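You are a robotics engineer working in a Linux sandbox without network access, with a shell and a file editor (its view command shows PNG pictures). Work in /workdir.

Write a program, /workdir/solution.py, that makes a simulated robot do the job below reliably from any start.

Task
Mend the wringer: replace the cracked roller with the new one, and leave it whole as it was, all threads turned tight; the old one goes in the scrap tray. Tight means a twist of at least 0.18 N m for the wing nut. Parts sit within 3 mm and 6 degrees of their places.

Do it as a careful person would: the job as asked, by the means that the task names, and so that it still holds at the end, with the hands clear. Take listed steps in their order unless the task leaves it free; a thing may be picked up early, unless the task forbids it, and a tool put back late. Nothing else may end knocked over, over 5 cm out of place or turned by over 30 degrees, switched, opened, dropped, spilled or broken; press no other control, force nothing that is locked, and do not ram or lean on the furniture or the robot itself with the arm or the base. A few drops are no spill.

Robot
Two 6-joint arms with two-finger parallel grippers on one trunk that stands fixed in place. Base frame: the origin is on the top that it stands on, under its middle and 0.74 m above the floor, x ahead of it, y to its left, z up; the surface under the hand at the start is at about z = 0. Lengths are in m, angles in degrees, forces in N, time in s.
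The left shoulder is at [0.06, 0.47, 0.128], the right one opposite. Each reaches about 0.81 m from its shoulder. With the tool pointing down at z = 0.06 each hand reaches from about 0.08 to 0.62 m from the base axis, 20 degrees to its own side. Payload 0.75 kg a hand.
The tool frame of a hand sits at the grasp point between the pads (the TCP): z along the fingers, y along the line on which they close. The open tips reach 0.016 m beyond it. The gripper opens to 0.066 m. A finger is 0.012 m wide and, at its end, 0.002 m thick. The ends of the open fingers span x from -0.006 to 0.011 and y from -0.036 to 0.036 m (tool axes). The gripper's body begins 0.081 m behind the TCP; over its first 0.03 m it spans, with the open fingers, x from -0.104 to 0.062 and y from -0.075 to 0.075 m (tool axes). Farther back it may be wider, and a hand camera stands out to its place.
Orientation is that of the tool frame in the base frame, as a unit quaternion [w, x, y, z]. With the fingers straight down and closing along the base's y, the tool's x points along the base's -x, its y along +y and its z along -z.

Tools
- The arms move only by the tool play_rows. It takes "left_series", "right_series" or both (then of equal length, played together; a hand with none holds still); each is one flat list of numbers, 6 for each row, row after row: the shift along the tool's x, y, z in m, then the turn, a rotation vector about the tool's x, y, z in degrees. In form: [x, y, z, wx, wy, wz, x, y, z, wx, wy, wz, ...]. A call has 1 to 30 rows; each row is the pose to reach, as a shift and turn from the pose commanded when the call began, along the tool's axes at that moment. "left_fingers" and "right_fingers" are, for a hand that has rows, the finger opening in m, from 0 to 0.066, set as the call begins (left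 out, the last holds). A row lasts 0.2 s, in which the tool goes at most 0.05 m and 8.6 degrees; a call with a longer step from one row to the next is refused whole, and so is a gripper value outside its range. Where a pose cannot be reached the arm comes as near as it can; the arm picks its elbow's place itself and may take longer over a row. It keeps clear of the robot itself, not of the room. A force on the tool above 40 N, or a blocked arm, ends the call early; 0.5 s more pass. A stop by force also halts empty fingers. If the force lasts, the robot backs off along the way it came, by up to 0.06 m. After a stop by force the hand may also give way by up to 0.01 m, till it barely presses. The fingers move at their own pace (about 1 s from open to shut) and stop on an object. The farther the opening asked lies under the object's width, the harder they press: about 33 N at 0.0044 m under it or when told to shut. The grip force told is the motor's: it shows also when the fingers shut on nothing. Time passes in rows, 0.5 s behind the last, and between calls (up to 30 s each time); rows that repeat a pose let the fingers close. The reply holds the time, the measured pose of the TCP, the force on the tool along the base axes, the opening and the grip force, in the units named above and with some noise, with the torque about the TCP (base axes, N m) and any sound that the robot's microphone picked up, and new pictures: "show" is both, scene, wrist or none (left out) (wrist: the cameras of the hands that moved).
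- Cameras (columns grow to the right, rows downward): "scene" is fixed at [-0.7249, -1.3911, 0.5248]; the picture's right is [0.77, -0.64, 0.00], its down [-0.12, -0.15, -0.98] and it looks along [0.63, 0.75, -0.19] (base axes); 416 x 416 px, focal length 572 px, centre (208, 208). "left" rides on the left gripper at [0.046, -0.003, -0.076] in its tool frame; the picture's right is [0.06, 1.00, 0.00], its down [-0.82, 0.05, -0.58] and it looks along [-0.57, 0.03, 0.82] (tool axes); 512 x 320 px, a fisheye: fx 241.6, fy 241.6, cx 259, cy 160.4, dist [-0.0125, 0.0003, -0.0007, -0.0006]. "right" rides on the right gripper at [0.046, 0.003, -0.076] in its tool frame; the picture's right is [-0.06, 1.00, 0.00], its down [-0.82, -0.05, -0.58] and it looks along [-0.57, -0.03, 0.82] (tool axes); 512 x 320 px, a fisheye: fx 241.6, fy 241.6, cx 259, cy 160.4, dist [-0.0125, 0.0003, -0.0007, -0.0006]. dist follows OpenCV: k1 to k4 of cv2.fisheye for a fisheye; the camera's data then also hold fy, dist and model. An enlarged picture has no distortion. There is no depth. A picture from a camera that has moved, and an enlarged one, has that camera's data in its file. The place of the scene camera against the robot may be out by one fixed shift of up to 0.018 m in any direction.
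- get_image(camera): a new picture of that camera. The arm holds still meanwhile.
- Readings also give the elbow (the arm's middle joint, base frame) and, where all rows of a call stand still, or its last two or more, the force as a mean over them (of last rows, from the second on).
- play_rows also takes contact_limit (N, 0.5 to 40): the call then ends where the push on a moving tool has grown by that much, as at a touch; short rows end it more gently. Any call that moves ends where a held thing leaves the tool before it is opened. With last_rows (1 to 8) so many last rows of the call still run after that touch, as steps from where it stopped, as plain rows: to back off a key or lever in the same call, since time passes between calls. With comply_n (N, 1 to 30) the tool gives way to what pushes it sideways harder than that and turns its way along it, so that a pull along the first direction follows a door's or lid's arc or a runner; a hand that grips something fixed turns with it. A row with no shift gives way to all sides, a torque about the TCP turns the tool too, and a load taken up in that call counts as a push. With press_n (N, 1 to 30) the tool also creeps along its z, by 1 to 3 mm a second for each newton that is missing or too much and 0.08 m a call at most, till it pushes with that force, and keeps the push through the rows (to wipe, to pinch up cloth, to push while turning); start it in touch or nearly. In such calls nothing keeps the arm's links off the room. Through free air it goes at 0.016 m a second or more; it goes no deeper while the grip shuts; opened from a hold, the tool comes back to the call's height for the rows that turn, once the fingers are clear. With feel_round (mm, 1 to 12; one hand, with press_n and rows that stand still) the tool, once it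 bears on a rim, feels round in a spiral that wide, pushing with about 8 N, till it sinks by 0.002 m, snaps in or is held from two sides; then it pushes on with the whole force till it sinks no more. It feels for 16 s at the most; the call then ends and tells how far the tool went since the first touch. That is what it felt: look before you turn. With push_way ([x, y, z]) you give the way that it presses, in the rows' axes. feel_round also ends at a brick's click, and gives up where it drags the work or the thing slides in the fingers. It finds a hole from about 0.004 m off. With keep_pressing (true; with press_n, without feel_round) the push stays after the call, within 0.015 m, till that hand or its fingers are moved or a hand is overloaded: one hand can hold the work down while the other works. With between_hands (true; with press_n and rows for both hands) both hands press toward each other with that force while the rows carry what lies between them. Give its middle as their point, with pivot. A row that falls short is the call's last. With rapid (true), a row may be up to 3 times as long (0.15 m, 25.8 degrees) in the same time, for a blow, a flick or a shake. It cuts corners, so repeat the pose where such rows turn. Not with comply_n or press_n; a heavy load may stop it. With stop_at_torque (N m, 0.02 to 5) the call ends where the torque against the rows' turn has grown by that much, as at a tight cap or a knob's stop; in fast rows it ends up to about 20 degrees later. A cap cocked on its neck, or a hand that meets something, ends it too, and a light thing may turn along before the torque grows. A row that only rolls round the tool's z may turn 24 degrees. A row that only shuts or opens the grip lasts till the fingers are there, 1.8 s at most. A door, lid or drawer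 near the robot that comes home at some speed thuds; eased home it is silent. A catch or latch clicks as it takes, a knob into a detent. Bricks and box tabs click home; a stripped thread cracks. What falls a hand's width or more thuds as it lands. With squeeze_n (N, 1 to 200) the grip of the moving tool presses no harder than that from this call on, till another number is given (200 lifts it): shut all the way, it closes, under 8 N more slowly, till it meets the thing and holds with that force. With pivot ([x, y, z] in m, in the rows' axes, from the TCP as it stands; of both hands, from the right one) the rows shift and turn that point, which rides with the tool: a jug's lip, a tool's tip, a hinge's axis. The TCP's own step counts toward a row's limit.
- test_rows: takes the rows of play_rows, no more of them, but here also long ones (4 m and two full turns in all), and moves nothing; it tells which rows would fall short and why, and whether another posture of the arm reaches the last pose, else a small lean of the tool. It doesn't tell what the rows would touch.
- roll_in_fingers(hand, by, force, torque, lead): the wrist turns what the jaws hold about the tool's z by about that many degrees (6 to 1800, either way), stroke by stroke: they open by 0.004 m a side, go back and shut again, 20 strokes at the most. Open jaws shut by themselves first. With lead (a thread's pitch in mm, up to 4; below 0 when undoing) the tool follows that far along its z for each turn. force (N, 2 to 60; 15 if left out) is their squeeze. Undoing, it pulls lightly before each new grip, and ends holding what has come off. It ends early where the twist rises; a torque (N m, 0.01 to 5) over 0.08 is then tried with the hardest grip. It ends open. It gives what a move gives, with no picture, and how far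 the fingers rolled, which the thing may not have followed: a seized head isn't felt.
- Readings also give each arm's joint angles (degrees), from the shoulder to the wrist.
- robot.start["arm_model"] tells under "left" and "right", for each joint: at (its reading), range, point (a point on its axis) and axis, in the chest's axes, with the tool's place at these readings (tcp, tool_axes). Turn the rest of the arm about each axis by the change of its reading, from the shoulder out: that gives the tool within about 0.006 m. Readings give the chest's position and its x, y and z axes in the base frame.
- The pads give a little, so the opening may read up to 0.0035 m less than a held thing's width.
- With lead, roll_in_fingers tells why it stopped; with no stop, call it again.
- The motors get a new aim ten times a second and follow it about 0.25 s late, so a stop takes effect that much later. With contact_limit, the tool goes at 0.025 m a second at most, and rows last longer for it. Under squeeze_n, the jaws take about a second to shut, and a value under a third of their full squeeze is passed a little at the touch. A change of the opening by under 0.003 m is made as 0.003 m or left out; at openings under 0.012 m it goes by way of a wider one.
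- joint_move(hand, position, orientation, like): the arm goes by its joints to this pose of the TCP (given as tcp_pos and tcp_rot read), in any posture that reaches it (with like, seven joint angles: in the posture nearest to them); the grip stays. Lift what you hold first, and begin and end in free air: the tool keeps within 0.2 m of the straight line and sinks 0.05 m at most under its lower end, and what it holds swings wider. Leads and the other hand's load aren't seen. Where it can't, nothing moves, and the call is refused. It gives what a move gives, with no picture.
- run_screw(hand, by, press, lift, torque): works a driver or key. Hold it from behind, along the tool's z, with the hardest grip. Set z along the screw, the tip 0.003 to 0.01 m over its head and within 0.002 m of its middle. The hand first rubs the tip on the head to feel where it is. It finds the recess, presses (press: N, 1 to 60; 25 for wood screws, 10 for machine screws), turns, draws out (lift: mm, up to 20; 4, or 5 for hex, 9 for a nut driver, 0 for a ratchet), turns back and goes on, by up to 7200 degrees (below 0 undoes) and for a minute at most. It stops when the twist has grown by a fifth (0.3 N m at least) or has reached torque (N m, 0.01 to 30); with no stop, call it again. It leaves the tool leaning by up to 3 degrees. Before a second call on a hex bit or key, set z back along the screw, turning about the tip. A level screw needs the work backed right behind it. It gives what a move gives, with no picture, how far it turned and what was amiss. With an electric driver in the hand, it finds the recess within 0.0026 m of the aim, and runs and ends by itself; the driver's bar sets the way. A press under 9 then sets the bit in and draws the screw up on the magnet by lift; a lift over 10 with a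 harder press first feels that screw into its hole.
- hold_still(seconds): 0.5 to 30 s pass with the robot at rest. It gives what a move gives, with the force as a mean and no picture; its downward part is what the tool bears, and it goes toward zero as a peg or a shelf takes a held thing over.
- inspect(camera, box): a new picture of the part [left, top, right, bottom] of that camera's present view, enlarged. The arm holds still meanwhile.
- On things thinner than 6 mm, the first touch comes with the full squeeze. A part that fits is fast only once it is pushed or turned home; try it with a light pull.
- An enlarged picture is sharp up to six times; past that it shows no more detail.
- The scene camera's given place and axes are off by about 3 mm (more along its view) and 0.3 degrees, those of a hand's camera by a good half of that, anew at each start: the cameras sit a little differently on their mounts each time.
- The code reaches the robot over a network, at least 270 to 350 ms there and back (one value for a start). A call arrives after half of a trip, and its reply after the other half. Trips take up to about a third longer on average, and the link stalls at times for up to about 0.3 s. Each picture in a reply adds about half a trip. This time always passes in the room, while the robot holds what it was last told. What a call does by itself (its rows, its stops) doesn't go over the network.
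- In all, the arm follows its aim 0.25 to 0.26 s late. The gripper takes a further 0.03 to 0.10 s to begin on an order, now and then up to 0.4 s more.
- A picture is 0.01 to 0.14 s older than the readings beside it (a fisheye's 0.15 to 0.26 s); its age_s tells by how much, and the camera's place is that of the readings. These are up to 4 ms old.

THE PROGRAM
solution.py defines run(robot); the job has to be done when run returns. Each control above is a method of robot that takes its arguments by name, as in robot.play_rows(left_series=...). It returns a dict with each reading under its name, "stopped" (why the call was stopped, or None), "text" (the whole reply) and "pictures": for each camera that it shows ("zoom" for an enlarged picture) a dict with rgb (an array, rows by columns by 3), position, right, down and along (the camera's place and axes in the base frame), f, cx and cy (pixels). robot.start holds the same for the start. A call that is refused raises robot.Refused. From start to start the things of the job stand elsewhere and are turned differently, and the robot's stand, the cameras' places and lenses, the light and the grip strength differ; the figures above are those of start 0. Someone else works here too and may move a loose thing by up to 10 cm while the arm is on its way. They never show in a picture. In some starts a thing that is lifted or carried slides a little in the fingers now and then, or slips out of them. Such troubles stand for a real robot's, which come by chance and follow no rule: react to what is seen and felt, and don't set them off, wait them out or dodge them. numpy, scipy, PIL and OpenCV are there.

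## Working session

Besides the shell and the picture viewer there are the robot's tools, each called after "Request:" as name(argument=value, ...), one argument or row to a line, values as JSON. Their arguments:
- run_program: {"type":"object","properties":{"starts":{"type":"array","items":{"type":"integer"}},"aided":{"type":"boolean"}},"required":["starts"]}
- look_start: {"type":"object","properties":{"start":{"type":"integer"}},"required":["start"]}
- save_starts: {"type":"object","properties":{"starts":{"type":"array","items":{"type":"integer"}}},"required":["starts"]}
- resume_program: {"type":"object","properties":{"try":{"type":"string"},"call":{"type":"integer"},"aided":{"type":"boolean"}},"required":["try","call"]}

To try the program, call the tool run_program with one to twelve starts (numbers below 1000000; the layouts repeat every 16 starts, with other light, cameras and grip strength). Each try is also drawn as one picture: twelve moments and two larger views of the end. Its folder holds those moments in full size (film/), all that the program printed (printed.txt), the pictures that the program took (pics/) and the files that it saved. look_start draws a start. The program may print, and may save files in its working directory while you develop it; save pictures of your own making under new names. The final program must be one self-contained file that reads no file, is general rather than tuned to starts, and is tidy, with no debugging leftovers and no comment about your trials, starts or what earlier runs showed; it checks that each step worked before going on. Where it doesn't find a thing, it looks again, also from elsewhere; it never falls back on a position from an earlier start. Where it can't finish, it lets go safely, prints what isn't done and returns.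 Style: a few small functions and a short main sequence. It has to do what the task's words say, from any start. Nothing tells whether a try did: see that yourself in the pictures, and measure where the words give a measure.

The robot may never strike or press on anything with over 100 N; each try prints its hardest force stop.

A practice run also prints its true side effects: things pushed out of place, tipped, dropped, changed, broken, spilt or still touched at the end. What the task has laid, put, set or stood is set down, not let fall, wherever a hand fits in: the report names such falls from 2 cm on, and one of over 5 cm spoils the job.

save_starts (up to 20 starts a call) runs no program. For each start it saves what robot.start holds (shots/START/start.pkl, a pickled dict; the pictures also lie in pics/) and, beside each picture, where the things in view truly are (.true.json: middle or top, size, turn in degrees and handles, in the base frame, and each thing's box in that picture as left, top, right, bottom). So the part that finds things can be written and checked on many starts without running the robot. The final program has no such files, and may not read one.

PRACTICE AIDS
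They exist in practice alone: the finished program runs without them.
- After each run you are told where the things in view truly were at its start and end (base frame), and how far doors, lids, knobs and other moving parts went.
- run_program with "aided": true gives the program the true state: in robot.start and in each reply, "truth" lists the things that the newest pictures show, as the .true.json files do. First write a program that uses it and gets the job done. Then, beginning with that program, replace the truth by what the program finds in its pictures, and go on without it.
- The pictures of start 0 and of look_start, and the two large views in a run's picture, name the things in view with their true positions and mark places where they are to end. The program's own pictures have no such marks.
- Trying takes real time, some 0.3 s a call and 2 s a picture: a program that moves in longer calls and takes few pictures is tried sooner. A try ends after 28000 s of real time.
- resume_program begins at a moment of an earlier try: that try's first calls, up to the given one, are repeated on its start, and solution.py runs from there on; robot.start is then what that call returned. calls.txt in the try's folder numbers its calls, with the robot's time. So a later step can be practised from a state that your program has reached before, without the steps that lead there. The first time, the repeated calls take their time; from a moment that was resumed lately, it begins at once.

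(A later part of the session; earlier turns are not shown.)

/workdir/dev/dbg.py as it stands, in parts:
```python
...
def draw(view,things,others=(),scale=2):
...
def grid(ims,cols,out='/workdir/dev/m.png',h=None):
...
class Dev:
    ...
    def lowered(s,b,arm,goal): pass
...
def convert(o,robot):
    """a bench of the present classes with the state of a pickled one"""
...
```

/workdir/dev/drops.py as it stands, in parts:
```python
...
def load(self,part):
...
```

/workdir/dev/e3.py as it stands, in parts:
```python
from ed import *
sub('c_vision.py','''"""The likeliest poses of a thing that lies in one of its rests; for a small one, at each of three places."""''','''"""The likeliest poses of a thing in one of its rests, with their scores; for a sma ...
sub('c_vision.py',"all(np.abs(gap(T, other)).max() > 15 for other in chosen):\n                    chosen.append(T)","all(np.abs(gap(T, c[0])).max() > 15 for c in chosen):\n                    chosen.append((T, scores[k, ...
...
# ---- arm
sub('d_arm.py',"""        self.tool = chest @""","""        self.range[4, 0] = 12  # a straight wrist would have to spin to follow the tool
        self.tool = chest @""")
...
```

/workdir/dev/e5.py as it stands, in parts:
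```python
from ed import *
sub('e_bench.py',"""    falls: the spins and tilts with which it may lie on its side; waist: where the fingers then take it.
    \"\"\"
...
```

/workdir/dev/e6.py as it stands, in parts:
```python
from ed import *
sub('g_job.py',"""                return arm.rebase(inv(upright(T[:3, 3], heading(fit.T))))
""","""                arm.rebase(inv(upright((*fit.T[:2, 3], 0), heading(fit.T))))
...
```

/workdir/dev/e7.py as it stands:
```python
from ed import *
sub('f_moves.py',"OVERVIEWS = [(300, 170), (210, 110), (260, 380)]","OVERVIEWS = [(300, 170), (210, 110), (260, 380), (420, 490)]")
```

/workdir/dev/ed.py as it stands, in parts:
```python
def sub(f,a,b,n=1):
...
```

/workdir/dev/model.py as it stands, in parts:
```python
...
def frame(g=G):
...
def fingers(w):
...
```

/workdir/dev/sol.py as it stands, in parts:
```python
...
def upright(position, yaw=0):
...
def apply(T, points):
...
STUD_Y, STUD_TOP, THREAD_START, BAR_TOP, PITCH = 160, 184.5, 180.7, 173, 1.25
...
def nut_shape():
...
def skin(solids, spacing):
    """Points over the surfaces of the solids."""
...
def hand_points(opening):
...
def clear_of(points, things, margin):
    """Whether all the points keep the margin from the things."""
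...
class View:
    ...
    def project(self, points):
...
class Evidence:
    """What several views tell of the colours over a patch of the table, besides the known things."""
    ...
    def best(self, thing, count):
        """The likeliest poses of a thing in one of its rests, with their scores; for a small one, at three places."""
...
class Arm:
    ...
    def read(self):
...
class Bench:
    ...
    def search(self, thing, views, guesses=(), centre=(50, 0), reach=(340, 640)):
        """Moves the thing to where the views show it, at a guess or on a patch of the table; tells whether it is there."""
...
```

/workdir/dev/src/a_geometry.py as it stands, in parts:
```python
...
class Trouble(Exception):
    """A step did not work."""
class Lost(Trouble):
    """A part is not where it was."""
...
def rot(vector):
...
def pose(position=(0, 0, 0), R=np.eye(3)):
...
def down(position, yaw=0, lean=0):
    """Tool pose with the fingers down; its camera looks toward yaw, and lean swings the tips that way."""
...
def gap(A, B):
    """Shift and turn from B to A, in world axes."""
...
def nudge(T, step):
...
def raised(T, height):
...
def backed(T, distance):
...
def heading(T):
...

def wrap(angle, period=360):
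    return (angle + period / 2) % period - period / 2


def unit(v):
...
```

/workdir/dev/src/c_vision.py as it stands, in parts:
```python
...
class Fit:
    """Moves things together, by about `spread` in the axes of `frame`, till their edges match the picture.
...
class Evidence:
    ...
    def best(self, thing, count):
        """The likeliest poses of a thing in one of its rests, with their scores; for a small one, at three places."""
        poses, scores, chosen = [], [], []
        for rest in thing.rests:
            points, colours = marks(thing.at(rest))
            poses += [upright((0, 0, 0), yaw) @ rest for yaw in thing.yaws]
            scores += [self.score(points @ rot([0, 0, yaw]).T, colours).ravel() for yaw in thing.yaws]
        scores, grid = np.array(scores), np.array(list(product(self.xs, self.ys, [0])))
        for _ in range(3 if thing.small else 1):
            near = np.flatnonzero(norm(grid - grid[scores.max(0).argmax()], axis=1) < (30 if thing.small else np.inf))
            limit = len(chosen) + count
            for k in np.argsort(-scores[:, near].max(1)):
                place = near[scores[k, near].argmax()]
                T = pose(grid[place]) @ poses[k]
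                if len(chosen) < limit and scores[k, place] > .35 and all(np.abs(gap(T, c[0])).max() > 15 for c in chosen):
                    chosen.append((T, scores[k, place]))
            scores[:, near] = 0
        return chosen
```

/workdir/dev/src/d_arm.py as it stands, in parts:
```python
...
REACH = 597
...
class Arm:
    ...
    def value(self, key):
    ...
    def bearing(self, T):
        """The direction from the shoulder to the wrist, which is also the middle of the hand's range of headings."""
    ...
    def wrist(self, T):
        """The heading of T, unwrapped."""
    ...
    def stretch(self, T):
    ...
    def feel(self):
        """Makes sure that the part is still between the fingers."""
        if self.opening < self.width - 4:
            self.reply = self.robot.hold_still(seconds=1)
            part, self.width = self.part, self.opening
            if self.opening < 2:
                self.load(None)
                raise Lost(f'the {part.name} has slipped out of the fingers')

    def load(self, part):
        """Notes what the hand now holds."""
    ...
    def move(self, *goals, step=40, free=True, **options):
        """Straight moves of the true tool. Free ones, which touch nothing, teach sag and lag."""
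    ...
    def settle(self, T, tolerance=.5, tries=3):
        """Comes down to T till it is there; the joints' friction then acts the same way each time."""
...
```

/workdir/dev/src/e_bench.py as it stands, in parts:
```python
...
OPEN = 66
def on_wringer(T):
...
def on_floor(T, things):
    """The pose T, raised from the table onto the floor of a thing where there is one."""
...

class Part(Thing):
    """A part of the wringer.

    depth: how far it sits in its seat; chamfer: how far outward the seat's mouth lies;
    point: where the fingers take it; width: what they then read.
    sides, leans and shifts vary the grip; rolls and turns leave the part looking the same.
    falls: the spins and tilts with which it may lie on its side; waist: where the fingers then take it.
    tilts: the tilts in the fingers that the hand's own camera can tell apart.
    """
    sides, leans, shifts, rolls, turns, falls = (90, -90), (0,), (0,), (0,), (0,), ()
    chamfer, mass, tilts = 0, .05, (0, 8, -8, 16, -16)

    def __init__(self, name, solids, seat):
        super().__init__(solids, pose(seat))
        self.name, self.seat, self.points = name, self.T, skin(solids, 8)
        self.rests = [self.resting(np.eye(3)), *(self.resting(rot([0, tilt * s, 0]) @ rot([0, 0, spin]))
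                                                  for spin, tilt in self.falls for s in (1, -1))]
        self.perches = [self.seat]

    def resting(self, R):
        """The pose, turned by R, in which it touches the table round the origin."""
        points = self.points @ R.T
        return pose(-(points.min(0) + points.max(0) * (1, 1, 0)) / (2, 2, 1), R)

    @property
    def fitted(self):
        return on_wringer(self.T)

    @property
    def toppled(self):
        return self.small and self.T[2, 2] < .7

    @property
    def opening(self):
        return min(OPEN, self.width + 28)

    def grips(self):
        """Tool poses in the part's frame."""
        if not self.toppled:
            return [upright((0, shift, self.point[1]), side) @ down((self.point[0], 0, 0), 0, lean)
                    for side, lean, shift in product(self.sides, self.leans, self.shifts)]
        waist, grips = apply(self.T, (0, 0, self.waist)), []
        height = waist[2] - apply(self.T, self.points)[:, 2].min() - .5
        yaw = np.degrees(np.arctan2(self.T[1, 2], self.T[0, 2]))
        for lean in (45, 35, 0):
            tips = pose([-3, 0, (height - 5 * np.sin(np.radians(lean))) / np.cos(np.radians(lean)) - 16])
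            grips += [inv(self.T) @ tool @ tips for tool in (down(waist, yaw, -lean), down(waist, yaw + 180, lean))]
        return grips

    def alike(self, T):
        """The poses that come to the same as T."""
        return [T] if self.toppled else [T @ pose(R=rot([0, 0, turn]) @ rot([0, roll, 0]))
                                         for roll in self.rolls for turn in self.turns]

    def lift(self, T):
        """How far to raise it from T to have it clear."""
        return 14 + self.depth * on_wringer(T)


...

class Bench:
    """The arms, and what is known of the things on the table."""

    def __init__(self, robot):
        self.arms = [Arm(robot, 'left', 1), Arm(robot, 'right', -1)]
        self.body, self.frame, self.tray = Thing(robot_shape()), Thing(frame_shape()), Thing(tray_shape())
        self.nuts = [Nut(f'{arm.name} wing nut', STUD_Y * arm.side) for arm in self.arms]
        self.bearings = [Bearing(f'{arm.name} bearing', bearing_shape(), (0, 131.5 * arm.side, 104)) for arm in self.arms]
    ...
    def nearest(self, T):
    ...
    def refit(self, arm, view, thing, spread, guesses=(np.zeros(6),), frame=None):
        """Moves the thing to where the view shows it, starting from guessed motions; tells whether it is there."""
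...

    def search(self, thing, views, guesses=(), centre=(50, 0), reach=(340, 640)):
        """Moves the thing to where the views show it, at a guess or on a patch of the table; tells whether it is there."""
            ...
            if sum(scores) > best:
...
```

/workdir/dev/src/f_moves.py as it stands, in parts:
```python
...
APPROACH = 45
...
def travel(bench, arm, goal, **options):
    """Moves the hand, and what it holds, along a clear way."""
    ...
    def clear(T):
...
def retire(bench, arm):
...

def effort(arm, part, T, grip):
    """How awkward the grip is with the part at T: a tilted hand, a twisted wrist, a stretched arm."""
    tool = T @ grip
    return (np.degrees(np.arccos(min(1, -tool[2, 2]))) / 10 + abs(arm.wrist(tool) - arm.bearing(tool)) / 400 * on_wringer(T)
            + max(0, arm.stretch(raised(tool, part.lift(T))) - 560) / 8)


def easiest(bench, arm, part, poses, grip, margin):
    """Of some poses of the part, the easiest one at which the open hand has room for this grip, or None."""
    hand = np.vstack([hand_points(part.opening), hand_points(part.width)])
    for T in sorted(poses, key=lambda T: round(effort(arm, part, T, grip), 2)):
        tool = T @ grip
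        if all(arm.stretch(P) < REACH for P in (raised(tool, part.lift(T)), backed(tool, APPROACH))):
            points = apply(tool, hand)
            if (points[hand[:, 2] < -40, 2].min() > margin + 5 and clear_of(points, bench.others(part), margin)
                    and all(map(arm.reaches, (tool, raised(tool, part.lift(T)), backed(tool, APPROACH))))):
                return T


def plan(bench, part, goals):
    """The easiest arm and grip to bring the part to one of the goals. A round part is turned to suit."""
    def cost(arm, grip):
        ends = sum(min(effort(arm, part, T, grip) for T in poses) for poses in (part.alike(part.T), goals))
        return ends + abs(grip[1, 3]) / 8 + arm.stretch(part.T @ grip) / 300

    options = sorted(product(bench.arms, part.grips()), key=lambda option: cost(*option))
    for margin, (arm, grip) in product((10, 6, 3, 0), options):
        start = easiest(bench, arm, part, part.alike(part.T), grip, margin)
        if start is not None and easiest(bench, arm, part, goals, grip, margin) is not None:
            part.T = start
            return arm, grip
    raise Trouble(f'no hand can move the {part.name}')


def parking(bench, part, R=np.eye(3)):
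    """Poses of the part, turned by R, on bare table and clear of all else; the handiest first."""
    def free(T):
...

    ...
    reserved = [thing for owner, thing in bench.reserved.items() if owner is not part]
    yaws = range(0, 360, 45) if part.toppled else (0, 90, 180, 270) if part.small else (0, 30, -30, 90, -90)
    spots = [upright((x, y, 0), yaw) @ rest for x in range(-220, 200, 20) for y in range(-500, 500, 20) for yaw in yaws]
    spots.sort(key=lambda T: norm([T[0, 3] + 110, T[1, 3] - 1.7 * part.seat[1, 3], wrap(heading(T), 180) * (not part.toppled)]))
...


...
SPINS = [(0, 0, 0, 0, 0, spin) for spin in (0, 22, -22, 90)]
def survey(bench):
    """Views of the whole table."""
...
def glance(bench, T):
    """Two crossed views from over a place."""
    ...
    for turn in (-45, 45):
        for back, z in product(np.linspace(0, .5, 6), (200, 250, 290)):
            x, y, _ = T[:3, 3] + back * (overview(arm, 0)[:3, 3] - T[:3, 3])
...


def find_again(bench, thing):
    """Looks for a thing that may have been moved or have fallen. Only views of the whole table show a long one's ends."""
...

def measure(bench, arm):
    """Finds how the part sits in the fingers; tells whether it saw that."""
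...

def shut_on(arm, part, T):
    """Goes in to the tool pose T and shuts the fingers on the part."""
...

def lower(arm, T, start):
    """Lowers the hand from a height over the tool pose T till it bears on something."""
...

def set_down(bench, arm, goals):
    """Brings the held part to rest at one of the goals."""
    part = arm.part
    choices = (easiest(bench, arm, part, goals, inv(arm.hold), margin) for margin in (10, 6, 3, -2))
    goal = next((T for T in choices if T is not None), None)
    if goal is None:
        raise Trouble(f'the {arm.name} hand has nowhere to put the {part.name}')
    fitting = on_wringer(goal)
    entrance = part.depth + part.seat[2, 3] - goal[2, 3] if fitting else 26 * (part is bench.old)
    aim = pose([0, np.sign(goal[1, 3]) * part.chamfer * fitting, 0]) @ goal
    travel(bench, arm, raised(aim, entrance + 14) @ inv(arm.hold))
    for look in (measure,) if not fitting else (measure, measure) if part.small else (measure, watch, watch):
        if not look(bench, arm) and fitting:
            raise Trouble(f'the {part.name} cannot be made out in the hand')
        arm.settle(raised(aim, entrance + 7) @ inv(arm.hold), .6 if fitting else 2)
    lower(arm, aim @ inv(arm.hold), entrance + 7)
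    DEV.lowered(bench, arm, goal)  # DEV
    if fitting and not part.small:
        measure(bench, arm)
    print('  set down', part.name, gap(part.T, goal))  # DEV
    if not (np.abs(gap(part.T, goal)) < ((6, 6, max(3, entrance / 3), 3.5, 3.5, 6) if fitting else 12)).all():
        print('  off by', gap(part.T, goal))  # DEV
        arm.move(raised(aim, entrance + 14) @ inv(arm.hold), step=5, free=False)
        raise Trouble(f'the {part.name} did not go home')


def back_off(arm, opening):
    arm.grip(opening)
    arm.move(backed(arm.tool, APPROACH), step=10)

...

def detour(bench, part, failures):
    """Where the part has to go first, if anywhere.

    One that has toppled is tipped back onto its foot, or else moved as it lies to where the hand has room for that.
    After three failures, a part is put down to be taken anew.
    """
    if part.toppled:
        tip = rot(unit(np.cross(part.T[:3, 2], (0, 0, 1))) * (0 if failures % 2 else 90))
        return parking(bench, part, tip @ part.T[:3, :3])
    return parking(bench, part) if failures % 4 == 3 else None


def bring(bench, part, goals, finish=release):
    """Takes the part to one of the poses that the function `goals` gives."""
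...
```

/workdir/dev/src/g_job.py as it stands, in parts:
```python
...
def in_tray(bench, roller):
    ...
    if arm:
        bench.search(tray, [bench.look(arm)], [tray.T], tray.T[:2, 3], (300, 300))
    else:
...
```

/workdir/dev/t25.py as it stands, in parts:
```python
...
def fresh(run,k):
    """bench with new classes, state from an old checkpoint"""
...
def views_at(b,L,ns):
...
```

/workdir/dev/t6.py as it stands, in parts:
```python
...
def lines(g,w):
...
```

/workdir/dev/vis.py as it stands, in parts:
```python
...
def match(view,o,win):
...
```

```bash
cd /workdir/dev && cat > t35.py <<'EOF'
"""offline: cases of lost small parts -> /tmp/case_*.pkl (bench, part name, views, truth)"""
from t25 import *
import re,io,contextlib,os
def cases(run):
    d='/workdir/runs/'+run; k=0; out=[]; lines=open(d+'/detail.txt').read().splitlines()
    for i,l in enumerate(lines):
        if l.startswith('== checkpoint'): k=int(l.split()[2])
        m=re.match('the (.*(?:nut|bearing)) has slipped',l)
        if m: out.append((k,m[1],int(lines[i+1].split()[-1])))
    return out
def build(run):
    for k,name,n in cases(run):
        f=f'/workdir/dev/cases/{run}_{n}.pkl'
        if os.path.exists(f): continue
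        b,rp,_=fresh(run,k); p=[t for t in b.things if t.name==name][0]; P=[e for e in rp.L if e['n']>n and e['name']=='get_image'][:2]
        if len(P)<2: continue
        with contextlib.redirect_stdout(io.StringIO()): V=views_at(b,rp.L,[e['n'] for e in P])
        o=np.array([t for t in rp.L[0]['r']['truth'] if t['name']=='pressure bar'][0]['centre'])*(1000,1000,0)
        e=[e for e in rp.L if e['n']<=n and 'left_tcp_pos' in e['r']][-1]; a=b.arms[P[0]['kw']['camera']=='right']; at=np.array(e['r'][a.name+'_tcp_pos'])*1000-o
        others=[apply(t.T,t.points.mean(0)) for t in b.things if isinstance(t,Part) and t is not p]
        T=[(np.array(t['centre'])*1000-o,t['yaw'],t.get('tilt')) for e in P for t in e['r']['truth'] if name.split()[-1] in t['name']]
        T=[t for t in T if min(norm(t[0]-c) for c in others)>15]
        for x in b.arms: x.robot=None; x.reply={k:v for k,v in x.reply.items() if k not in('pictures','truth')}
        for v in V: v.log=v.log.astype(np.float16)
        pickle.dump((b,name,V,at,T[0] if T else None),open(f,'wb'))
def get(f):
    b,name,V,at,T=pickle.load(open(f,'rb'))
    for v in V: v.log=v.log.astype(np.float32)
    class R: start=pickle.load(open('/workdir/shots/0/start.pkl','rb'))
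    for a in b.arms: a.robot_start=R.start
    chains=[a.chain for a in b.arms]; b=convert(b,None)
    for a,c in zip(b.arms,chains): a.chain=c
    return b,[t for t in b.things if t.name==name][0],V,at,T
if __name__=='__main__':
    os.makedirs('cases',exist_ok=True)
    for d in sorted(glob.glob('/workdir/runs/'+sys.argv[1])): build(os.path.basename(d))
    print(sorted(os.listdir('cases')))
EOF
python3 t35.py '02[1-4]_*' 2>&1 | tail -3; cat > t36.py <<'EOF'
from t35 import *
ims=[]
for f in sorted(glob.glob('cases/'+sys.argv[1]+'*')):
    b,p,V,at,T=get(f); out=io.StringIO(); p.T=upright((*at[:2],0))
    with contextlib.redirect_stdout(out): ok=b.search(p,V,(p.T,*p.perches),at[:2],(280,280))
    c=apply(p.T,(p.points.min(0)+p.points.max(0))/2); E=Evidence(V,b.others(p),at[:2],(280,280)).best(p,1)
    print(f[6:-4],p.name,'true',T and (T[0].round().tolist(),T[2]),'found',ok,c.round(),'%.0f'%np.degrees(np.arccos(p.T[2,2])),'%.0f'%float(out.getvalue().splitlines()[-1].split(p.name)[1].split()[0]),'ev',[(*e[0][:2,3].round().astype(int).tolist(),round(float(e[1]),2)) for e in E])
    for v in V:
        u=(v.project(T[0] if T else c)*3).astype(int); im=np.pad(draw(v,[p],b.others(p),3),((400,400),(400,400),(0,0))); u=np.clip(u,-200,[1700,1150]); im=im[u[1]+310:u[1]+490,u[0]+310:u[0]+490].copy(); cv2.putText(im,f[7:9]+f[15:-4],(3,12),0,.4,(0,255,255)); ims.append(im)
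grid(ims,8,h=180)
EOF
rm -f m.png; python3 t36.py 0
```

```text
['021_start23_323.pkl', '021_start25_250.pkl', '021_start30_548.pkl', '024_start17_312.pkl', '024_start18_306.pkl', '024_start19_150.pkl', '024_start24_153.pkl', '024_start30_149.pkl', '024_start32_151.pkl', '024_start36_148.pkl', '024_start38_258.pkl', '024_start42_157.pkl', '024_start42_340.pkl', '024_start44_314.pkl', '024_start47_152.pkl']
021_start23_323 right bearing true ([172.0, -248.0, 10.0], 90) found True [ 174. -249.   10.] 90 20 ev [(152, -262, 0.91), (-29, -208, 0.74), (171, -253, 0.66)]
021_start25_250 right wing nut true ([-56.0, -301.0, 13.0], 90) found True [ -56. -302.    9.] 90 15 ev [(-48, -310, 0.88), (17, -194, 0.7), (-153, -449, 0.61)]
021_start30_548 left wing nut true ([-21.0, 407.0, 7.0], 118) found True [-21. 408.   7.] 118 27 ev [(-24, 407, 0.94), (40, 295, 0.61), (-174, 291, 0.57)]
024_start17_312 left bearing true ([-1140.0, 347.0, -728.0], 90) found False [-221.  299.   26.] 0 0 ev [(-385, 235, 0.79), (-394, 326, 0.79), (-388, 184, 0.73)]
024_start18_306 left bearing true ([0.0, 131.0, 130.0], 0) found True [  0. 132. 130.] 0 19 ev [(-39, 161, 0.75), (-39, 85, 0.59), (137, 316, 0.56)]
024_start19_150 left wing nut true ([-113.0, 250.0, 7.0], 118) found True [-112.  250.   14.] 118 15 ev [(-111, 260, 0.91), (-103, 340, 0.84), (-135, 328, 0.79)]
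024_start24_153 left wing nut true ([-1.0, 413.0, 7.0], 118) found True [ -0. 412.   7.] 118 21 ev [(-9, 414, 0.95), (176, 647, 0.81), (-46, 666, 0.77)]
024_start30_149 left wing nut true ([-10.0, 201.0, 11.0], 0) found True [-10. 201.  11.] 0 24 ev [(-9, 200, 0.89), (-33, 176, 0.63), (55, 244, 0.63)]
024_start32_151 left wing nut true ([-65.0, 272.0, 16.0], 90) found True [-61. 272.   9.] 90 9 ev [(-46, 264, 0.86), (-80, 271, 0.69), (-10, 328, 0.62)]
024_start36_148 left wing nut true ([-32.0, 341.0, 7.0], 118) found True [-32. 341.   7.] 118 26 ev [(-25, 346, 0.94), (-26, 660, 0.73), (222, 649, 0.72)]
024_start38_258 right wing nut true ([-110.0, -196.0, 11.0], 0) found True [-110. -196.   11.] 0 40 ev [(-110, -195, 0.95), (49, -200, 0.8), (-382, -175, 0.75)]
024_start42_157 left wing nut true ([-179.0, 258.0, 11.0], 0) found True [-180.  260.   11.] 0 37 ev [(-178, 258, 0.94), (-372, 140, 0.79), (-382, 318, 0.79)]
024_start42_340 right bearing true ([-143.0, -96.0, 25.0], 52) found False [-198. -104.   26.] 0 0 ev [(-158, -92, 0.88), (-395, -140, 0.79), (-382, -16, 0.79)]
024_start44_314 left bearing true ([-228.0, 351.0, 12.0], 90) found True [-225.  350.   12.] 90 11 ev [(-195, 347, 0.83), (2, 317, 0.74), (-214, 349, 0.74)]
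024_start47_152 left wing nut true ([-188.0, 102.0, 7.0], 118) found True [-186.  103.    7.] 118 8 ev [(-183, 90, 0.88), (49, 236, 0.64), (-17, 217, 0.64)]
```

View /workdir/dev/m.png

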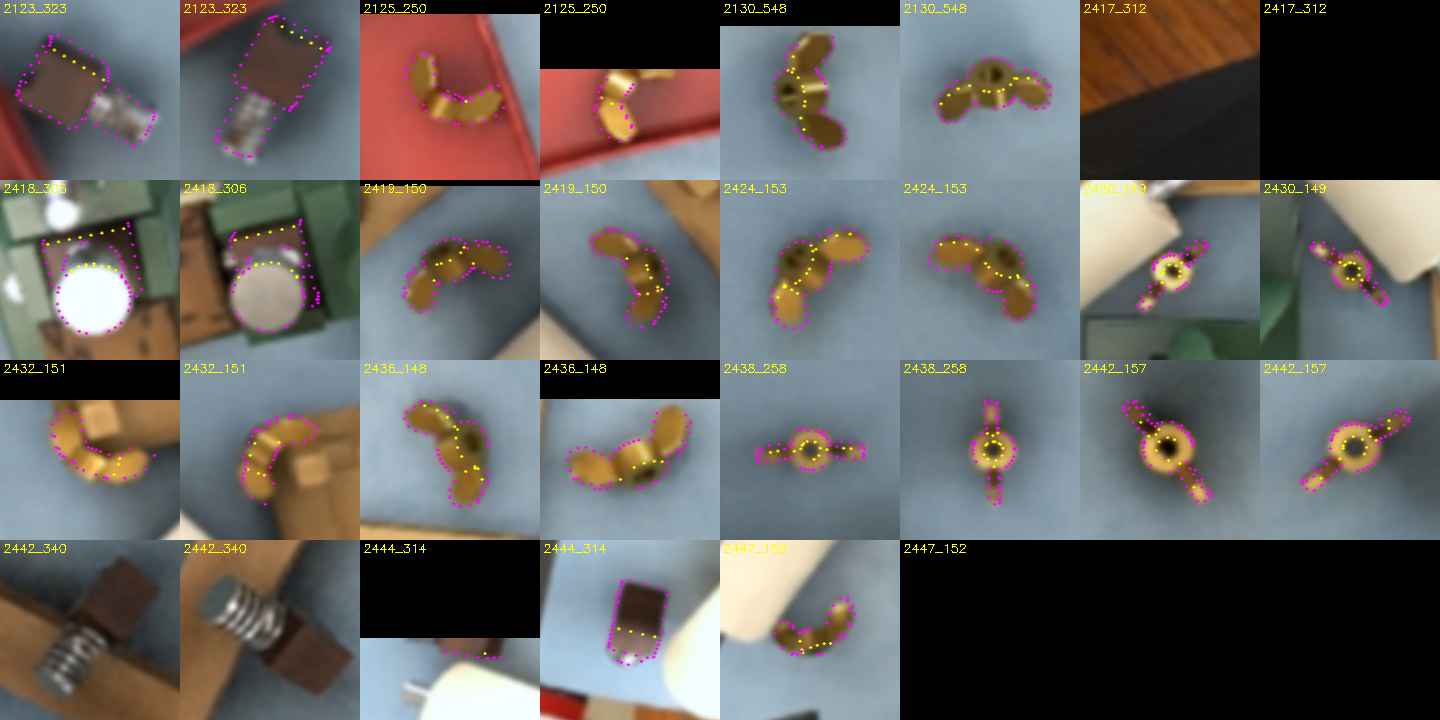

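```bash
cd /workdir && awk '/DROP left bearing/,0' runs/024_start44/detail.txt | grep -v "cal \|travel" | cut -c1-150 | head -16; awk '/DROP left bearing/,0' runs/024_start43/detail.txt | grep -v "cal \|travel" | cut -c1-150 | head -12;  awk '/DROP left wing/,0' runs/024_start47/detail.txt | grep -v "cal \|travel\|try" | cut -c1-150 | head -8; python3 dev/mock.py v 2 11 0 | grep "plan new\|plan pres\|====" 
```

```text
DROP left bearing at [-18. 340. 209.] call 311
the left bearing has slipped out of the fingers
!! at call 314
     try [ 83.62 331.69  20.15] [-0.98 -0.17  0.  ] 10 0.61 0.0 [(42, 0.45)]
   search left bearing 0.022396466135978618 [ 79.34 328.41  20.11] [-0.99 -0.15 -0.  ] 8.469162665856057
no hand can move the left bearing
!! at call 316
  plan left bearing left shift -0 lean 0 [  7. -90.   7.]
   fit left bearing [-1.63 -1.62 -0.12 -0.03  0.08  1.38] 0.12 99 0.12 0.02 0.02 0.02
the left bearing is not where it was
!! at call 318
   search left bearing 0 [ 79.34 328.41  20.11] [-0.99 -0.15 -0.  ] 8.469162665856057
   search left bearing 0 [ 79.34 328.41  20.11] [-0.99 -0.15 -0.  ] 8.469162665856057
Traceback (most recent call last):
  File "/workdir/dev/sol.py", line 1256, in bring
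    arm = bench.holder(part) or fetch(bench, part, places)
DROP left bearing at [-77. 400. 204.] call 317
the left bearing has slipped out of the fingers
!! at call 320
     try [105.69 403.31  12.  ] [-0.98 -0.17  0.  ] 10 0.89 7.5 [(43, 0.7)]
     try [109.69 394.28  12.  ] [-0.98  0.17  0.  ] -10 0.86 6.3 [(49, 0.65)]
     try [ 63.66 389.9   10.  ] [0.94 0.34 0.  ] 65 0.84 0.6 [(49, 0.47)]
     try [ 58.09 398.79  10.  ] [1. 0. 0.] 45 0.83 2.5 [(46, 0.54)]
     try [ 86.19 400.53  12.  ] [1.   0.09 0.  ] 5 0.64 0.7 [(34, 0.53)]
     try [ 97.1  410.36  10.  ] [ 0.42 -0.91  0.  ] -20 0.60 0.2 [(34, 0.47)]
   search left bearing 7.507043087482453 [102.19 402.04  11.88] [-1.   -0.05 -0.  ] 2.727567341123962
no hand can move the left bearing
!! at call 322
DROP left wing nut at [-47. 130. 186.] call 149
the left wing nut has slipped out of the fingers
!! at call 152
   search left wing nut 6.246970930695533 [-181.58   93.49    8.95] [-0.16  0.99 -0.  ] -80.98099724214056
no hand can move the left wing nut
!! at call 157
  plan left wing nut left shift -2 lean 15 [-70. -63. -51.]
   fit left wing nut [ -8.56  -0.74  -0.66  -0.09   0.34 -19.81] 0.50 52 0.29 0.27 0.50 0.05
===== 2 24s robot 802 s
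  plan pressure bar right shift 2 lean 0 [0. 0. 0.]
  plan new roller left shift 1 lean 20 [  0.   0. 135.]
  plan pressure bar right shift 2 lean 0 [ -0.  -0. -90.]
===== 11 25s robot 796 s
  plan pressure bar right shift 2 lean 0 [0. 0. 0.]
  plan new roller left shift 1 lean -20 [ 0.  0. 57.]
  plan pressure bar right shift 2 lean 0 [0. 0. 0.]
===== 0 24s robot 797 s
  plan pressure bar right shift 2 lean 0 [0. 0. 0.]
  plan new roller left shift 1 lean -10 [  5.   9. -55.]
  plan pressure bar right shift 2 lean 0 [0. 0. 0.]
```

```bash
cd /workdir/dev && cat > e8.py <<'EOF'
from ed import *
# ---- parts
between('e_bench.py',"class Part(Thing):","class Bench:",'''class Part(Thing):
    """A part of the wringer.

    depth: how far it sits in its seat; chamfer: how far outward the seat's mouth lies;
    point: where the fingers take it; width: what they then read.
    sides, leans and shifts vary the grip; rolls and turns leave the part looking the same.
    tilts: the tilts in the fingers that the hand's own camera can tell apart.
    falls: the spins and tilts with which it may lie after a fall; waists: where the fingers may then take it.
    """
    sides, leans, shifts, rolls, turns, falls = (90, -90), (0,), (0,), (0,), (0,), ()
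    chamfer, mass, tilts = 0, .05, (0, 8, -8, 16, -16)

    def __init__(self, name, solids, seat):
        super().__init__(solids, pose(seat))
        self.name, self.seat, self.points = name, self.T, skin(solids, 4 if self.small else 8)
        self.rests = [self.resting(np.eye(3)), *(self.resting(rot([0, tilt * s, 0]) @ rot([0, 0, spin]))
                                                  for spin, tilt in self.falls for s in (1, -1))]
        self.perches = [self.seat]

    def resting(self, R):
        """The pose, turned by R, in which it touches the table round the origin."""
        points = self.points @ R.T
        return pose(-(points.min(0) + points.max(0) * (1, 1, 0)) / (2, 2, 1), R)

    @property
    def fitted(self):
        return on_wringer(self.T)

    @property
    def toppled(self):
        return self.small and tilt_of(self.T) > 40

    def grips(self):
        """The proper tool poses, in the part's frame."""
        return [upright((0, shift, self.point[1]), side) @ down((self.point[0], 0, 0), 0, lean)
                for side, lean, shift in product(self.sides, self.leans, self.shifts)]

    def makeshift_grips(self):
        """Tool poses that would hold a small part as it lies, with the fingertips just off what it lies on."""
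        x, y, _ = self.T[:3, 2 * self.toppled]
        floor, grips = apply(self.T, self.points)[:, 2].min(), []
        for waist, turn, lean in product(self.waists, range(0, 360, 90), (0, 15, -15, 30, -30, 45, -45)):
            middle, angle = apply(self.T, (0, 0, waist)), np.radians(abs(lean))
            depth = (min(middle[2] - floor - .5, 10) - 5 * np.sin(angle)) / np.cos(angle)
            grips.append(inv(self.T) @ down(middle, np.degrees(np.arctan2(y, x)) + turn, lean) @ pose([-3, 0, depth - 16]))
        return grips

    def between(self, grip):
        """From where to where the part reaches between the fingers."""
        x, y, z = apply(inv(grip), self.points).T
        y = np.append(y[(np.abs(x - 3) < 9) & (z < 16)], 0)
        return np.array([y.min(), y.max()])

    def opening(self, grip, room):
        return min(OPEN, round(2 * np.abs(self.between(grip)).max()) + room)

    def alike(self, T):
        """The poses that come to the same as T."""
        return [T @ pose(R=rot([0, 0, turn]) @ rot([0, roll, 0])) for roll in self.rolls for turn in self.turns]

    def lift(self, T):
        """How far to raise it from T to have it clear."""
        return 14 + self.depth * on_wringer(T)


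class Nut(Part):
    depth, point, width, sides, turns = STUD_TOP - BAR_TOP, (1, 17), 16.5, (90,), (0, 180)
    falls, waists, tilts = ((0, 118), (15, 90), (-15, 90)), (12, 5), (0,)

    def __init__(self, name, y):
        super().__init__(name, nut_shape(), (0, y, BAR_TOP))
        self.perches = [upright((0, y, THREAD_START), yaw) for yaw in range(0, 180, 20)]


class Bar(Part):
    depth, point, width, leans, mass = STUD_TOP - BAR_TOP + 16, (2.5, 12), 33.3, (0, 10, -10, 20, -20), .15


class Bearing(Part):
    depth, chamfer, point, width, leans = 23.5, .6, (2.5, 47), 16.5, (0, 10, -10)
    falls, waists = ((0, 90), (90, 90), (0, 60), (90, 60)), (40, 13)


class Roller(Part):
    depth, point, width, mass = 30.5, (1, 3), 44, .45
    sides, leans, shifts = (90,), (0, 10, -10, 20, -20), (0, 12, -12, 24, -24)
    rolls, turns = (0, 10, -10, 20, -20, 30, -30), (0, 180)


''')
sub('a_geometry.py',"def wrap(angle",'''def tilt_of(T):
    return np.degrees(np.arccos(np.clip(T[2, 2], -1, 1)))


def wrap(angle''')
between('e_bench.py',"    def search(self",None,'''    def search(self, thing, views, guesses=()):
        """Moves the thing to where the views show it, at a guess or on the table; tells whether it is there."""
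        others, best, found = self.others(thing), 2, False
        likely = [(on_floor(T, others), score) for T, score in Evidence(views, others, (50, 0), (340, 620)).best(thing, 8)]
        for T, weight in [(T, .9) for T in guesses] + likely:
            tilt = 6 if thing.small and tilt_of(T) > 40 else 1
            spread = [12, 12, 1.5 if thing.small else 3, tilt, tilt, 8]
            fits = [Fit(view, [thing.at(T)], others, pose(T[:3, 3]), spread, 12) for view in views]
            scores = [weight ** 3 * fit.count * (fit.share - .45) for fit in fits]
            sum(scores) > 0 and print('     try', T[:3, 3], T[:3, 2], round(heading(T)), '%.2f %.1f' % (weight, sum(scores)), [(int(f.count), round(float(f.share), 2)) for f in fits])  # DEV
            if sum(scores) > best:
                best, thing.T, found = sum(scores), fits[np.argmax(scores)].T, True
        print('   search', thing.name, best, thing.T[:3, 3], thing.T[:3, 2], heading(thing.T))  # DEV
        return found
''')
sub('c_vision.py',"for a small one, at three places","for a small one, at four places")
sub('c_vision.py',"range(3 if thing.small else 1)","range(4 if thing.small else 1)")
sub('d_arm.py',"""                self.load(None)
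                raise Lost""","""                self.load(None)
                if part.small:
                    part.T = upright((*part.T[:2, 3], 0), heading(part.T))
                raise Lost""")
# ---- planning
between('f_moves.py',"def effort(","def parking(",'''def effort(arm, part, T, grip):
    """How awkward the grip is with the part at T: a tilted hand, a twisted wrist, a stretched arm."""
    tool = T @ grip
    return ((180 - tilt_of(tool)) / 10 + abs(arm.wrist(tool) - arm.bearing(tool)) / 400 * on_wringer(T)
            + max(0, arm.stretch(raised(tool, part.lift(T))) - 560) / 8)


def easiest(bench, arm, part, poses, grip, margin, room):
    """Of some poses of the part, the easiest one at which the opened hand has space for this grip, or None."""
    hand = np.vstack([hand_points(part.opening(grip, room)), hand_points(part.opening(grip, 0))])
    for T in sorted(poses, key=lambda T: round(effort(arm, part, T, grip), 2)):
        tool = T @ grip
        points, stations = apply(tool, hand), (tool, raised(tool, part.lift(T)), backed(tool, APPROACH))
        if (max(map(arm.stretch, stations)) < REACH and points[hand[:, 2] < -40, 2].min() > margin + 5
                and clear_of(points, bench.others(part), margin) and all(map(arm.reaches, stations))):
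            return T


def plan(bench, part, goals, makeshift):
    """The easiest arm, grip and opening to bring the part to one of the goals. A round part is turned to suit."""
    def cost(arm, grip):
        ends = sum(min(effort(arm, part, T, grip) for T in poses) for poses in (starts, goals[:16]))
        return ends + abs(grip[1, 3]) / 8 + arm.stretch(part.T @ grip) / 300

    starts, grips = ([part.T], part.makeshift_grips()) if makeshift else (part.alike(part.T), part.grips())
    options = sorted(product(bench.arms, grips), key=lambda option: cost(*option))
    for (margin, room), (arm, grip) in product(((10, 26), (6, 26), (3, 26), (3, 12), (0, 12), (-2, 8)), options):
        start = easiest(bench, arm, part, starts, grip, margin, room)
        if start is not None and easiest(bench, arm, part, goals, grip, max(0, margin), 26) is not None:
            part.T = start
            print('  plan', part.name, arm.name, makeshift, margin, room, 'tilt %.0f' % (180 - tilt_of(start @ grip)), grip[:3, 3].round(), part.between(grip).round())  # DEV
            return arm, grip, part.opening(grip, room)
    raise Trouble(f'no hand can move the {part.name}')


''')
sub('f_moves.py',"""    yaws = range(0, 360, 45) if part.toppled else (0, 90, 180, 270) if part.small else (0, 30, -30, 90, -90)
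""","""    yaws = range(0, 360, 45) if tilt_of(rest) > 1 or part.toppled else (0, 90, 180, 270) if part.small else (0, 30, -30, 90, -90)
""")
# ---- looking
sub('f_moves.py',"product(np.linspace(0, .5, 6), (200, 250, 290))","product(np.linspace(0, 1, 11), (200, 250, 300))")
between('f_moves.py',"def find_again(bench, thing):","def measure(",'''def look_for(bench, thing, place):
    """Looks for a thing round a place; it takes views of the whole table to show the ends of a long one."""
    views = glance(bench, place)
    for view, other in product(views, bench.others(thing, bench.body, bench.frame)):
        if not other.small and not on_wringer(other.T):
            bench.refit(bench.nearest(place), view, other, [4, 4, .5, .1, .1, 2])
    return bench.search(thing, views if thing.small else views + survey(bench), (thing.T, *thing.perches))


def find_again(bench, thing):
    """Looks for a thing that may have been moved or have fallen: where it was, and then ever farther off."""
    places = [pose((x, y, 0)) for x in (-170, 90) for y in range(-450, 451, 225)]
    for place in (thing.T, *sorted(places, key=lambda T: norm(gap(T, thing.T)[:2]))):
        if look_for(bench, thing, place) and (norm(gap(thing.T, place)[:2]) < 100 or look_for(bench, thing, thing.T)):
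            return
    raise Trouble(f'the {thing.name} is nowhere to be seen')


''')
# ---- handling
between('f_moves.py',"def shut_on(","def lower(",'''def shut_on(arm, part, T, makeshift):
    """Goes in to the tool pose T and shuts the fingers on the part."""
    opening = arm.opening
    arm.move(backed(T, 6), step=10)
    arm.move(T, step=4)
    arm.settle(T, .8, 2)
    error = gap(arm.tool, T)  # DEV
    arm.grip(0)
    print('   shut', part.name, error, arm.opening, arm.value('contact_force'))  # DEV
    if not (arm.opening > 2 if makeshift else abs(arm.opening - part.width) < 3.5):
        back_off(arm, opening)
        raise Lost(f'the fingers did not get the {part.name}')
    arm.load(part)
    arm.hold[1, 3] -= part.between(inv(arm.hold)).mean()


def lift(bench, arm, makeshift):
    start, height = arm.tool, arm.part.lift(arm.part.T)
    end = backed(start, height + 16) if makeshift else raised(start, height)
    arm.move(nudge(start, gap(end, start) / 2), step=5, free=False)
    arm.move(end, step=5)
    measure(bench, arm)


def fetch(bench, part, goals, makeshift):
    """Picks the part up so that it can go to one of the goals."""
    for _ in range(3):
        arm, grip, opening = plan(bench, part, goals, makeshift)
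        retire(bench, bench.other(arm))
        travel(bench, arm, backed(part.T @ grip, APPROACH), opening=opening)
        expected, view, tilt = part.T, bench.look(arm), 4 if part.toppled else .2 if part.small else 1.7
        if not (part.fitted or bench.refit(arm, view, part, [5, 5, 3, tilt, tilt, 6], SPINS) or makeshift):
            raise Lost(f'the {part.name} is not where it was')
        if np.abs(gap(part.T, expected)).max() < 7:
            shut_on(arm, part, part.T @ grip, makeshift)
            lift(bench, arm, makeshift)
            return arm
    raise Lost(f'the {part.name} keeps moving')


''')
between('f_moves.py',"def set_down(","def back_off(",'''def set_down(bench, arm, goals):
    """Brings the held part to rest at one of the goals."""
    part = arm.part
    choices = (easiest(bench, arm, part, goals, inv(arm.hold), margin, 26) for margin in (10, 6, 3, -2))
    goal = next((T for T in choices if T is not None), None)
    if goal is None:
        raise Trouble(f'the {arm.name} hand has nowhere to put the {part.name}')
    fitting = on_wringer(goal)
    entrance = part.depth + part.seat[2, 3] - goal[2, 3] if fitting else 26 * (part is bench.old)
    aim = pose([0, np.sign(goal[1, 3]) * part.chamfer * fitting, 0]) @ goal
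    travel(bench, arm, raised(aim, entrance + 14) @ inv(arm.hold))
    for look in (measure,) if not fitting else (measure, measure) if part.small else (measure, watch, watch):
        if not look(bench, arm) and fitting:
            raise Trouble(f'the {part.name} cannot be made out in the hand')
        above = raised(aim, entrance + 14) @ inv(arm.hold)
        if arm.stretch(above) > REACH + 3:
            raise Trouble(f'the {part.name} has slid in the fingers')
        arm.settle(raised(above, -7), .6 if fitting else 2)
    lower(arm, aim @ inv(arm.hold), entrance + 7)
    DEV.lowered(bench, arm, goal)  # DEV
    if fitting and not part.small:
        measure(bench, arm)
    print('  set down', part.name, gap(part.T, goal), 'stretch %.0f tilt %.0f' % (arm.stretch(above), 180 - tilt_of(above)))  # DEV
    if not (np.abs(gap(part.T, goal)) < ((6, 6, max(3, entrance / 3), 3.5, 3.5, 6) if fitting else 12)).all():
        arm.move(above, step=5, free=False)
        raise Trouble(f'the {part.name} did not go home')


''')
between('f_moves.py',"def detour(","def bring(",'''def detour(bench, part, failures):
    """Where the part has to go first, if anywhere.

    One that has toppled is tipped back onto its foot, or else moved as it lies to where the hand has room for that.
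    After three failures, a part is put down to be taken anew.
    """
    if part.toppled:
        tip = rot(unit(np.cross(part.T[:3, 2], (0, 0, 1))) * (0 if failures % 2 else min(90, tilt_of(part.T))))
        return parking(bench, part, tip @ part.T[:3, :3])
    return parking(bench, part) if failures % 4 == 3 else None


''')
sub('f_moves.py',"fetch(bench, part, places)","fetch(bench, part, places, bool(stops) and part.small and not part.fitted)")
sub('g_job.py',"[tray.T], tray.T[:2, 3], (300, 300))","[tray.T])")
EOF
python3 e8.py && python3 build.py && sed -i 's/(p.T,\*p.perches),at\[:2\],(280,280))/(p.T,*p.perches))/; s/at\[:2\],(280,280)).best/(50,0),(340,620)).best/' t36.py && cat >> t36.py <<'EOF'
EOF
python3 - <<'EOF'
s=open('/workdir/dev/t36.py').read()
s=s.replace("    for v in V:\n","""    for failures in (0,1) if p.toppled else (0,3):
        t0=time.time()
        try:
            stops=detour(b,p,failures); T0=p.T; plan(b,p,stops or parking(b,p),bool(stops)); p.T=T0; print('     ',failures,'%.1fs'%(time.time()-t0)); break
        except Trouble as e: print('     ',failures,e,'%.1fs'%(time.time()-t0))
    for v in V:
""").replace(",'ev',[(*e[0][:2,3].round().astype(int).tolist(),round(float(e[1]),2)) for e in E])",")").replace("; E=Evidence(V,b.others(p),(50,0),(340,620)).best(p,1)","")
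open('/workdir/dev/t36.py','w').write(s)
EOF
time python3 t36.py 0
```

```text
021_start23_323 right bearing true ([172.0, -248.0, 10.0], 90) found True [ 173. -249.    9.] 91 26
      0 no hand can move the right bearing 4.0s
  plan right bearing right True 3 12 tilt 0 [-0.  6. 37.] [-8.  8.]
      1 2.0s
021_start25_250 right wing nut true ([-56.0, -301.0, 13.0], 90) found True [ -56. -303.    9.] 90 17
  plan right wing nut right True -2 8 tilt 45 [ 4.  1. 14.] [-23.  23.]
      0 1.9s
021_start30_548 left wing nut true ([-21.0, 407.0, 7.0], 118) found True [-21. 408.   7.] 119 26
  plan left wing nut left True 10 26 tilt 45 [-12.  -0.  12.] [-23.  23.]
      0 1.1s
024_start17_312 left bearing true ([-1140.0, 347.0, -728.0], 90) found False [-221.  299.   26.] 0 2
  plan left bearing left False 10 26 tilt 0 [ 0. -2. 47.] [-9.  9.]
      0 0.5s
024_start18_306 left bearing true ([0.0, 131.0, 130.0], 0) found True [  0. 131. 130.] 0 18
  plan left bearing left False 6 26 tilt 10 [ 0. -2. 47.] [-9.  9.]
      0 0.5s
024_start19_150 left wing nut true ([-113.0, 250.0, 7.0], 118) found True [-113.  250.    8.] 117 18
      0 no hand can move the left wing nut 2.5s
  plan left wing nut left True -2 8 tilt 0 [-4. -0. -1.] [-23.  23.]
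      1 1.9s
024_start24_153 left wing nut true ([-1.0, 413.0, 7.0], 118) found True [ -1. 413.   7.] 118 20
  plan left wing nut left True 3 12 tilt 45 [-10.   0.  18.] [-23.  23.]
      0 3.3s
024_start30_149 left wing nut true ([-10.0, 201.0, 11.0], 0) found True [-10. 201.  11.] 0 26
      0 no hand can move the left wing nut 0.3s
      3 no hand can move the left wing nut 0.9s
024_start32_151 left wing nut true ([-65.0, 272.0, 16.0], 90) found True [-61. 272.   9.] 89 8
  plan left wing nut left True -2 8 tilt 45 [-4.  1. 20.] [-23.  23.]
      0 1.5s
024_start36_148 left wing nut true ([-32.0, 341.0, 7.0], 118) found True [-32. 341.   8.] 117 27
  plan left wing nut left True 3 12 tilt 45 [8. 0. 4.] [-23.  23.]
      0 1.8s
024_start38_258 right wing nut true ([-110.0, -196.0, 11.0], 0) found True [-111. -196.   11.] 0 39
  plan right wing nut right False 10 26 tilt 0 [ 0.  1. 17.] [-9.  9.]
      0 0.5s
024_start42_157 left wing nut true ([-179.0, 258.0, 11.0], 0) found True [-180.  260.   11.] 0 36
  plan left wing nut left False 10 26 tilt 0 [ 0.  1. 17.] [-9.  9.]
      0 0.5s
024_start42_340 right bearing true ([-143.0, -96.0, 25.0], 52) found False [-198. -104.   26.] 0 2
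  plan right bearing right False 10 26 tilt 0 [ 0.  2. 47.] [-9.  9.]
      0 0.7s
024_start44_314 left bearing true ([-228.0, 351.0, 12.0], 90) found True [-226.  350.   13.] 88 10
      0 no hand can move the left bearing 2.6s
  plan left bearing left True 3 26 tilt 0 [ 6.  3. 13.] [-13.  39.]
      1 1.5s
024_start47_152 left wing nut true ([-188.0, 102.0, 7.0], 118) found True [-186.  102.    7.] 118 7
      0 no hand can move the left wing nut 3.0s
  plan left wing nut left True 10 26 tilt 15 [ 3.  0. -2.] [-23.  23.]
      1 1.3s
real	1m53.929s
user	1m56.554s
sys	0m1.618s
```

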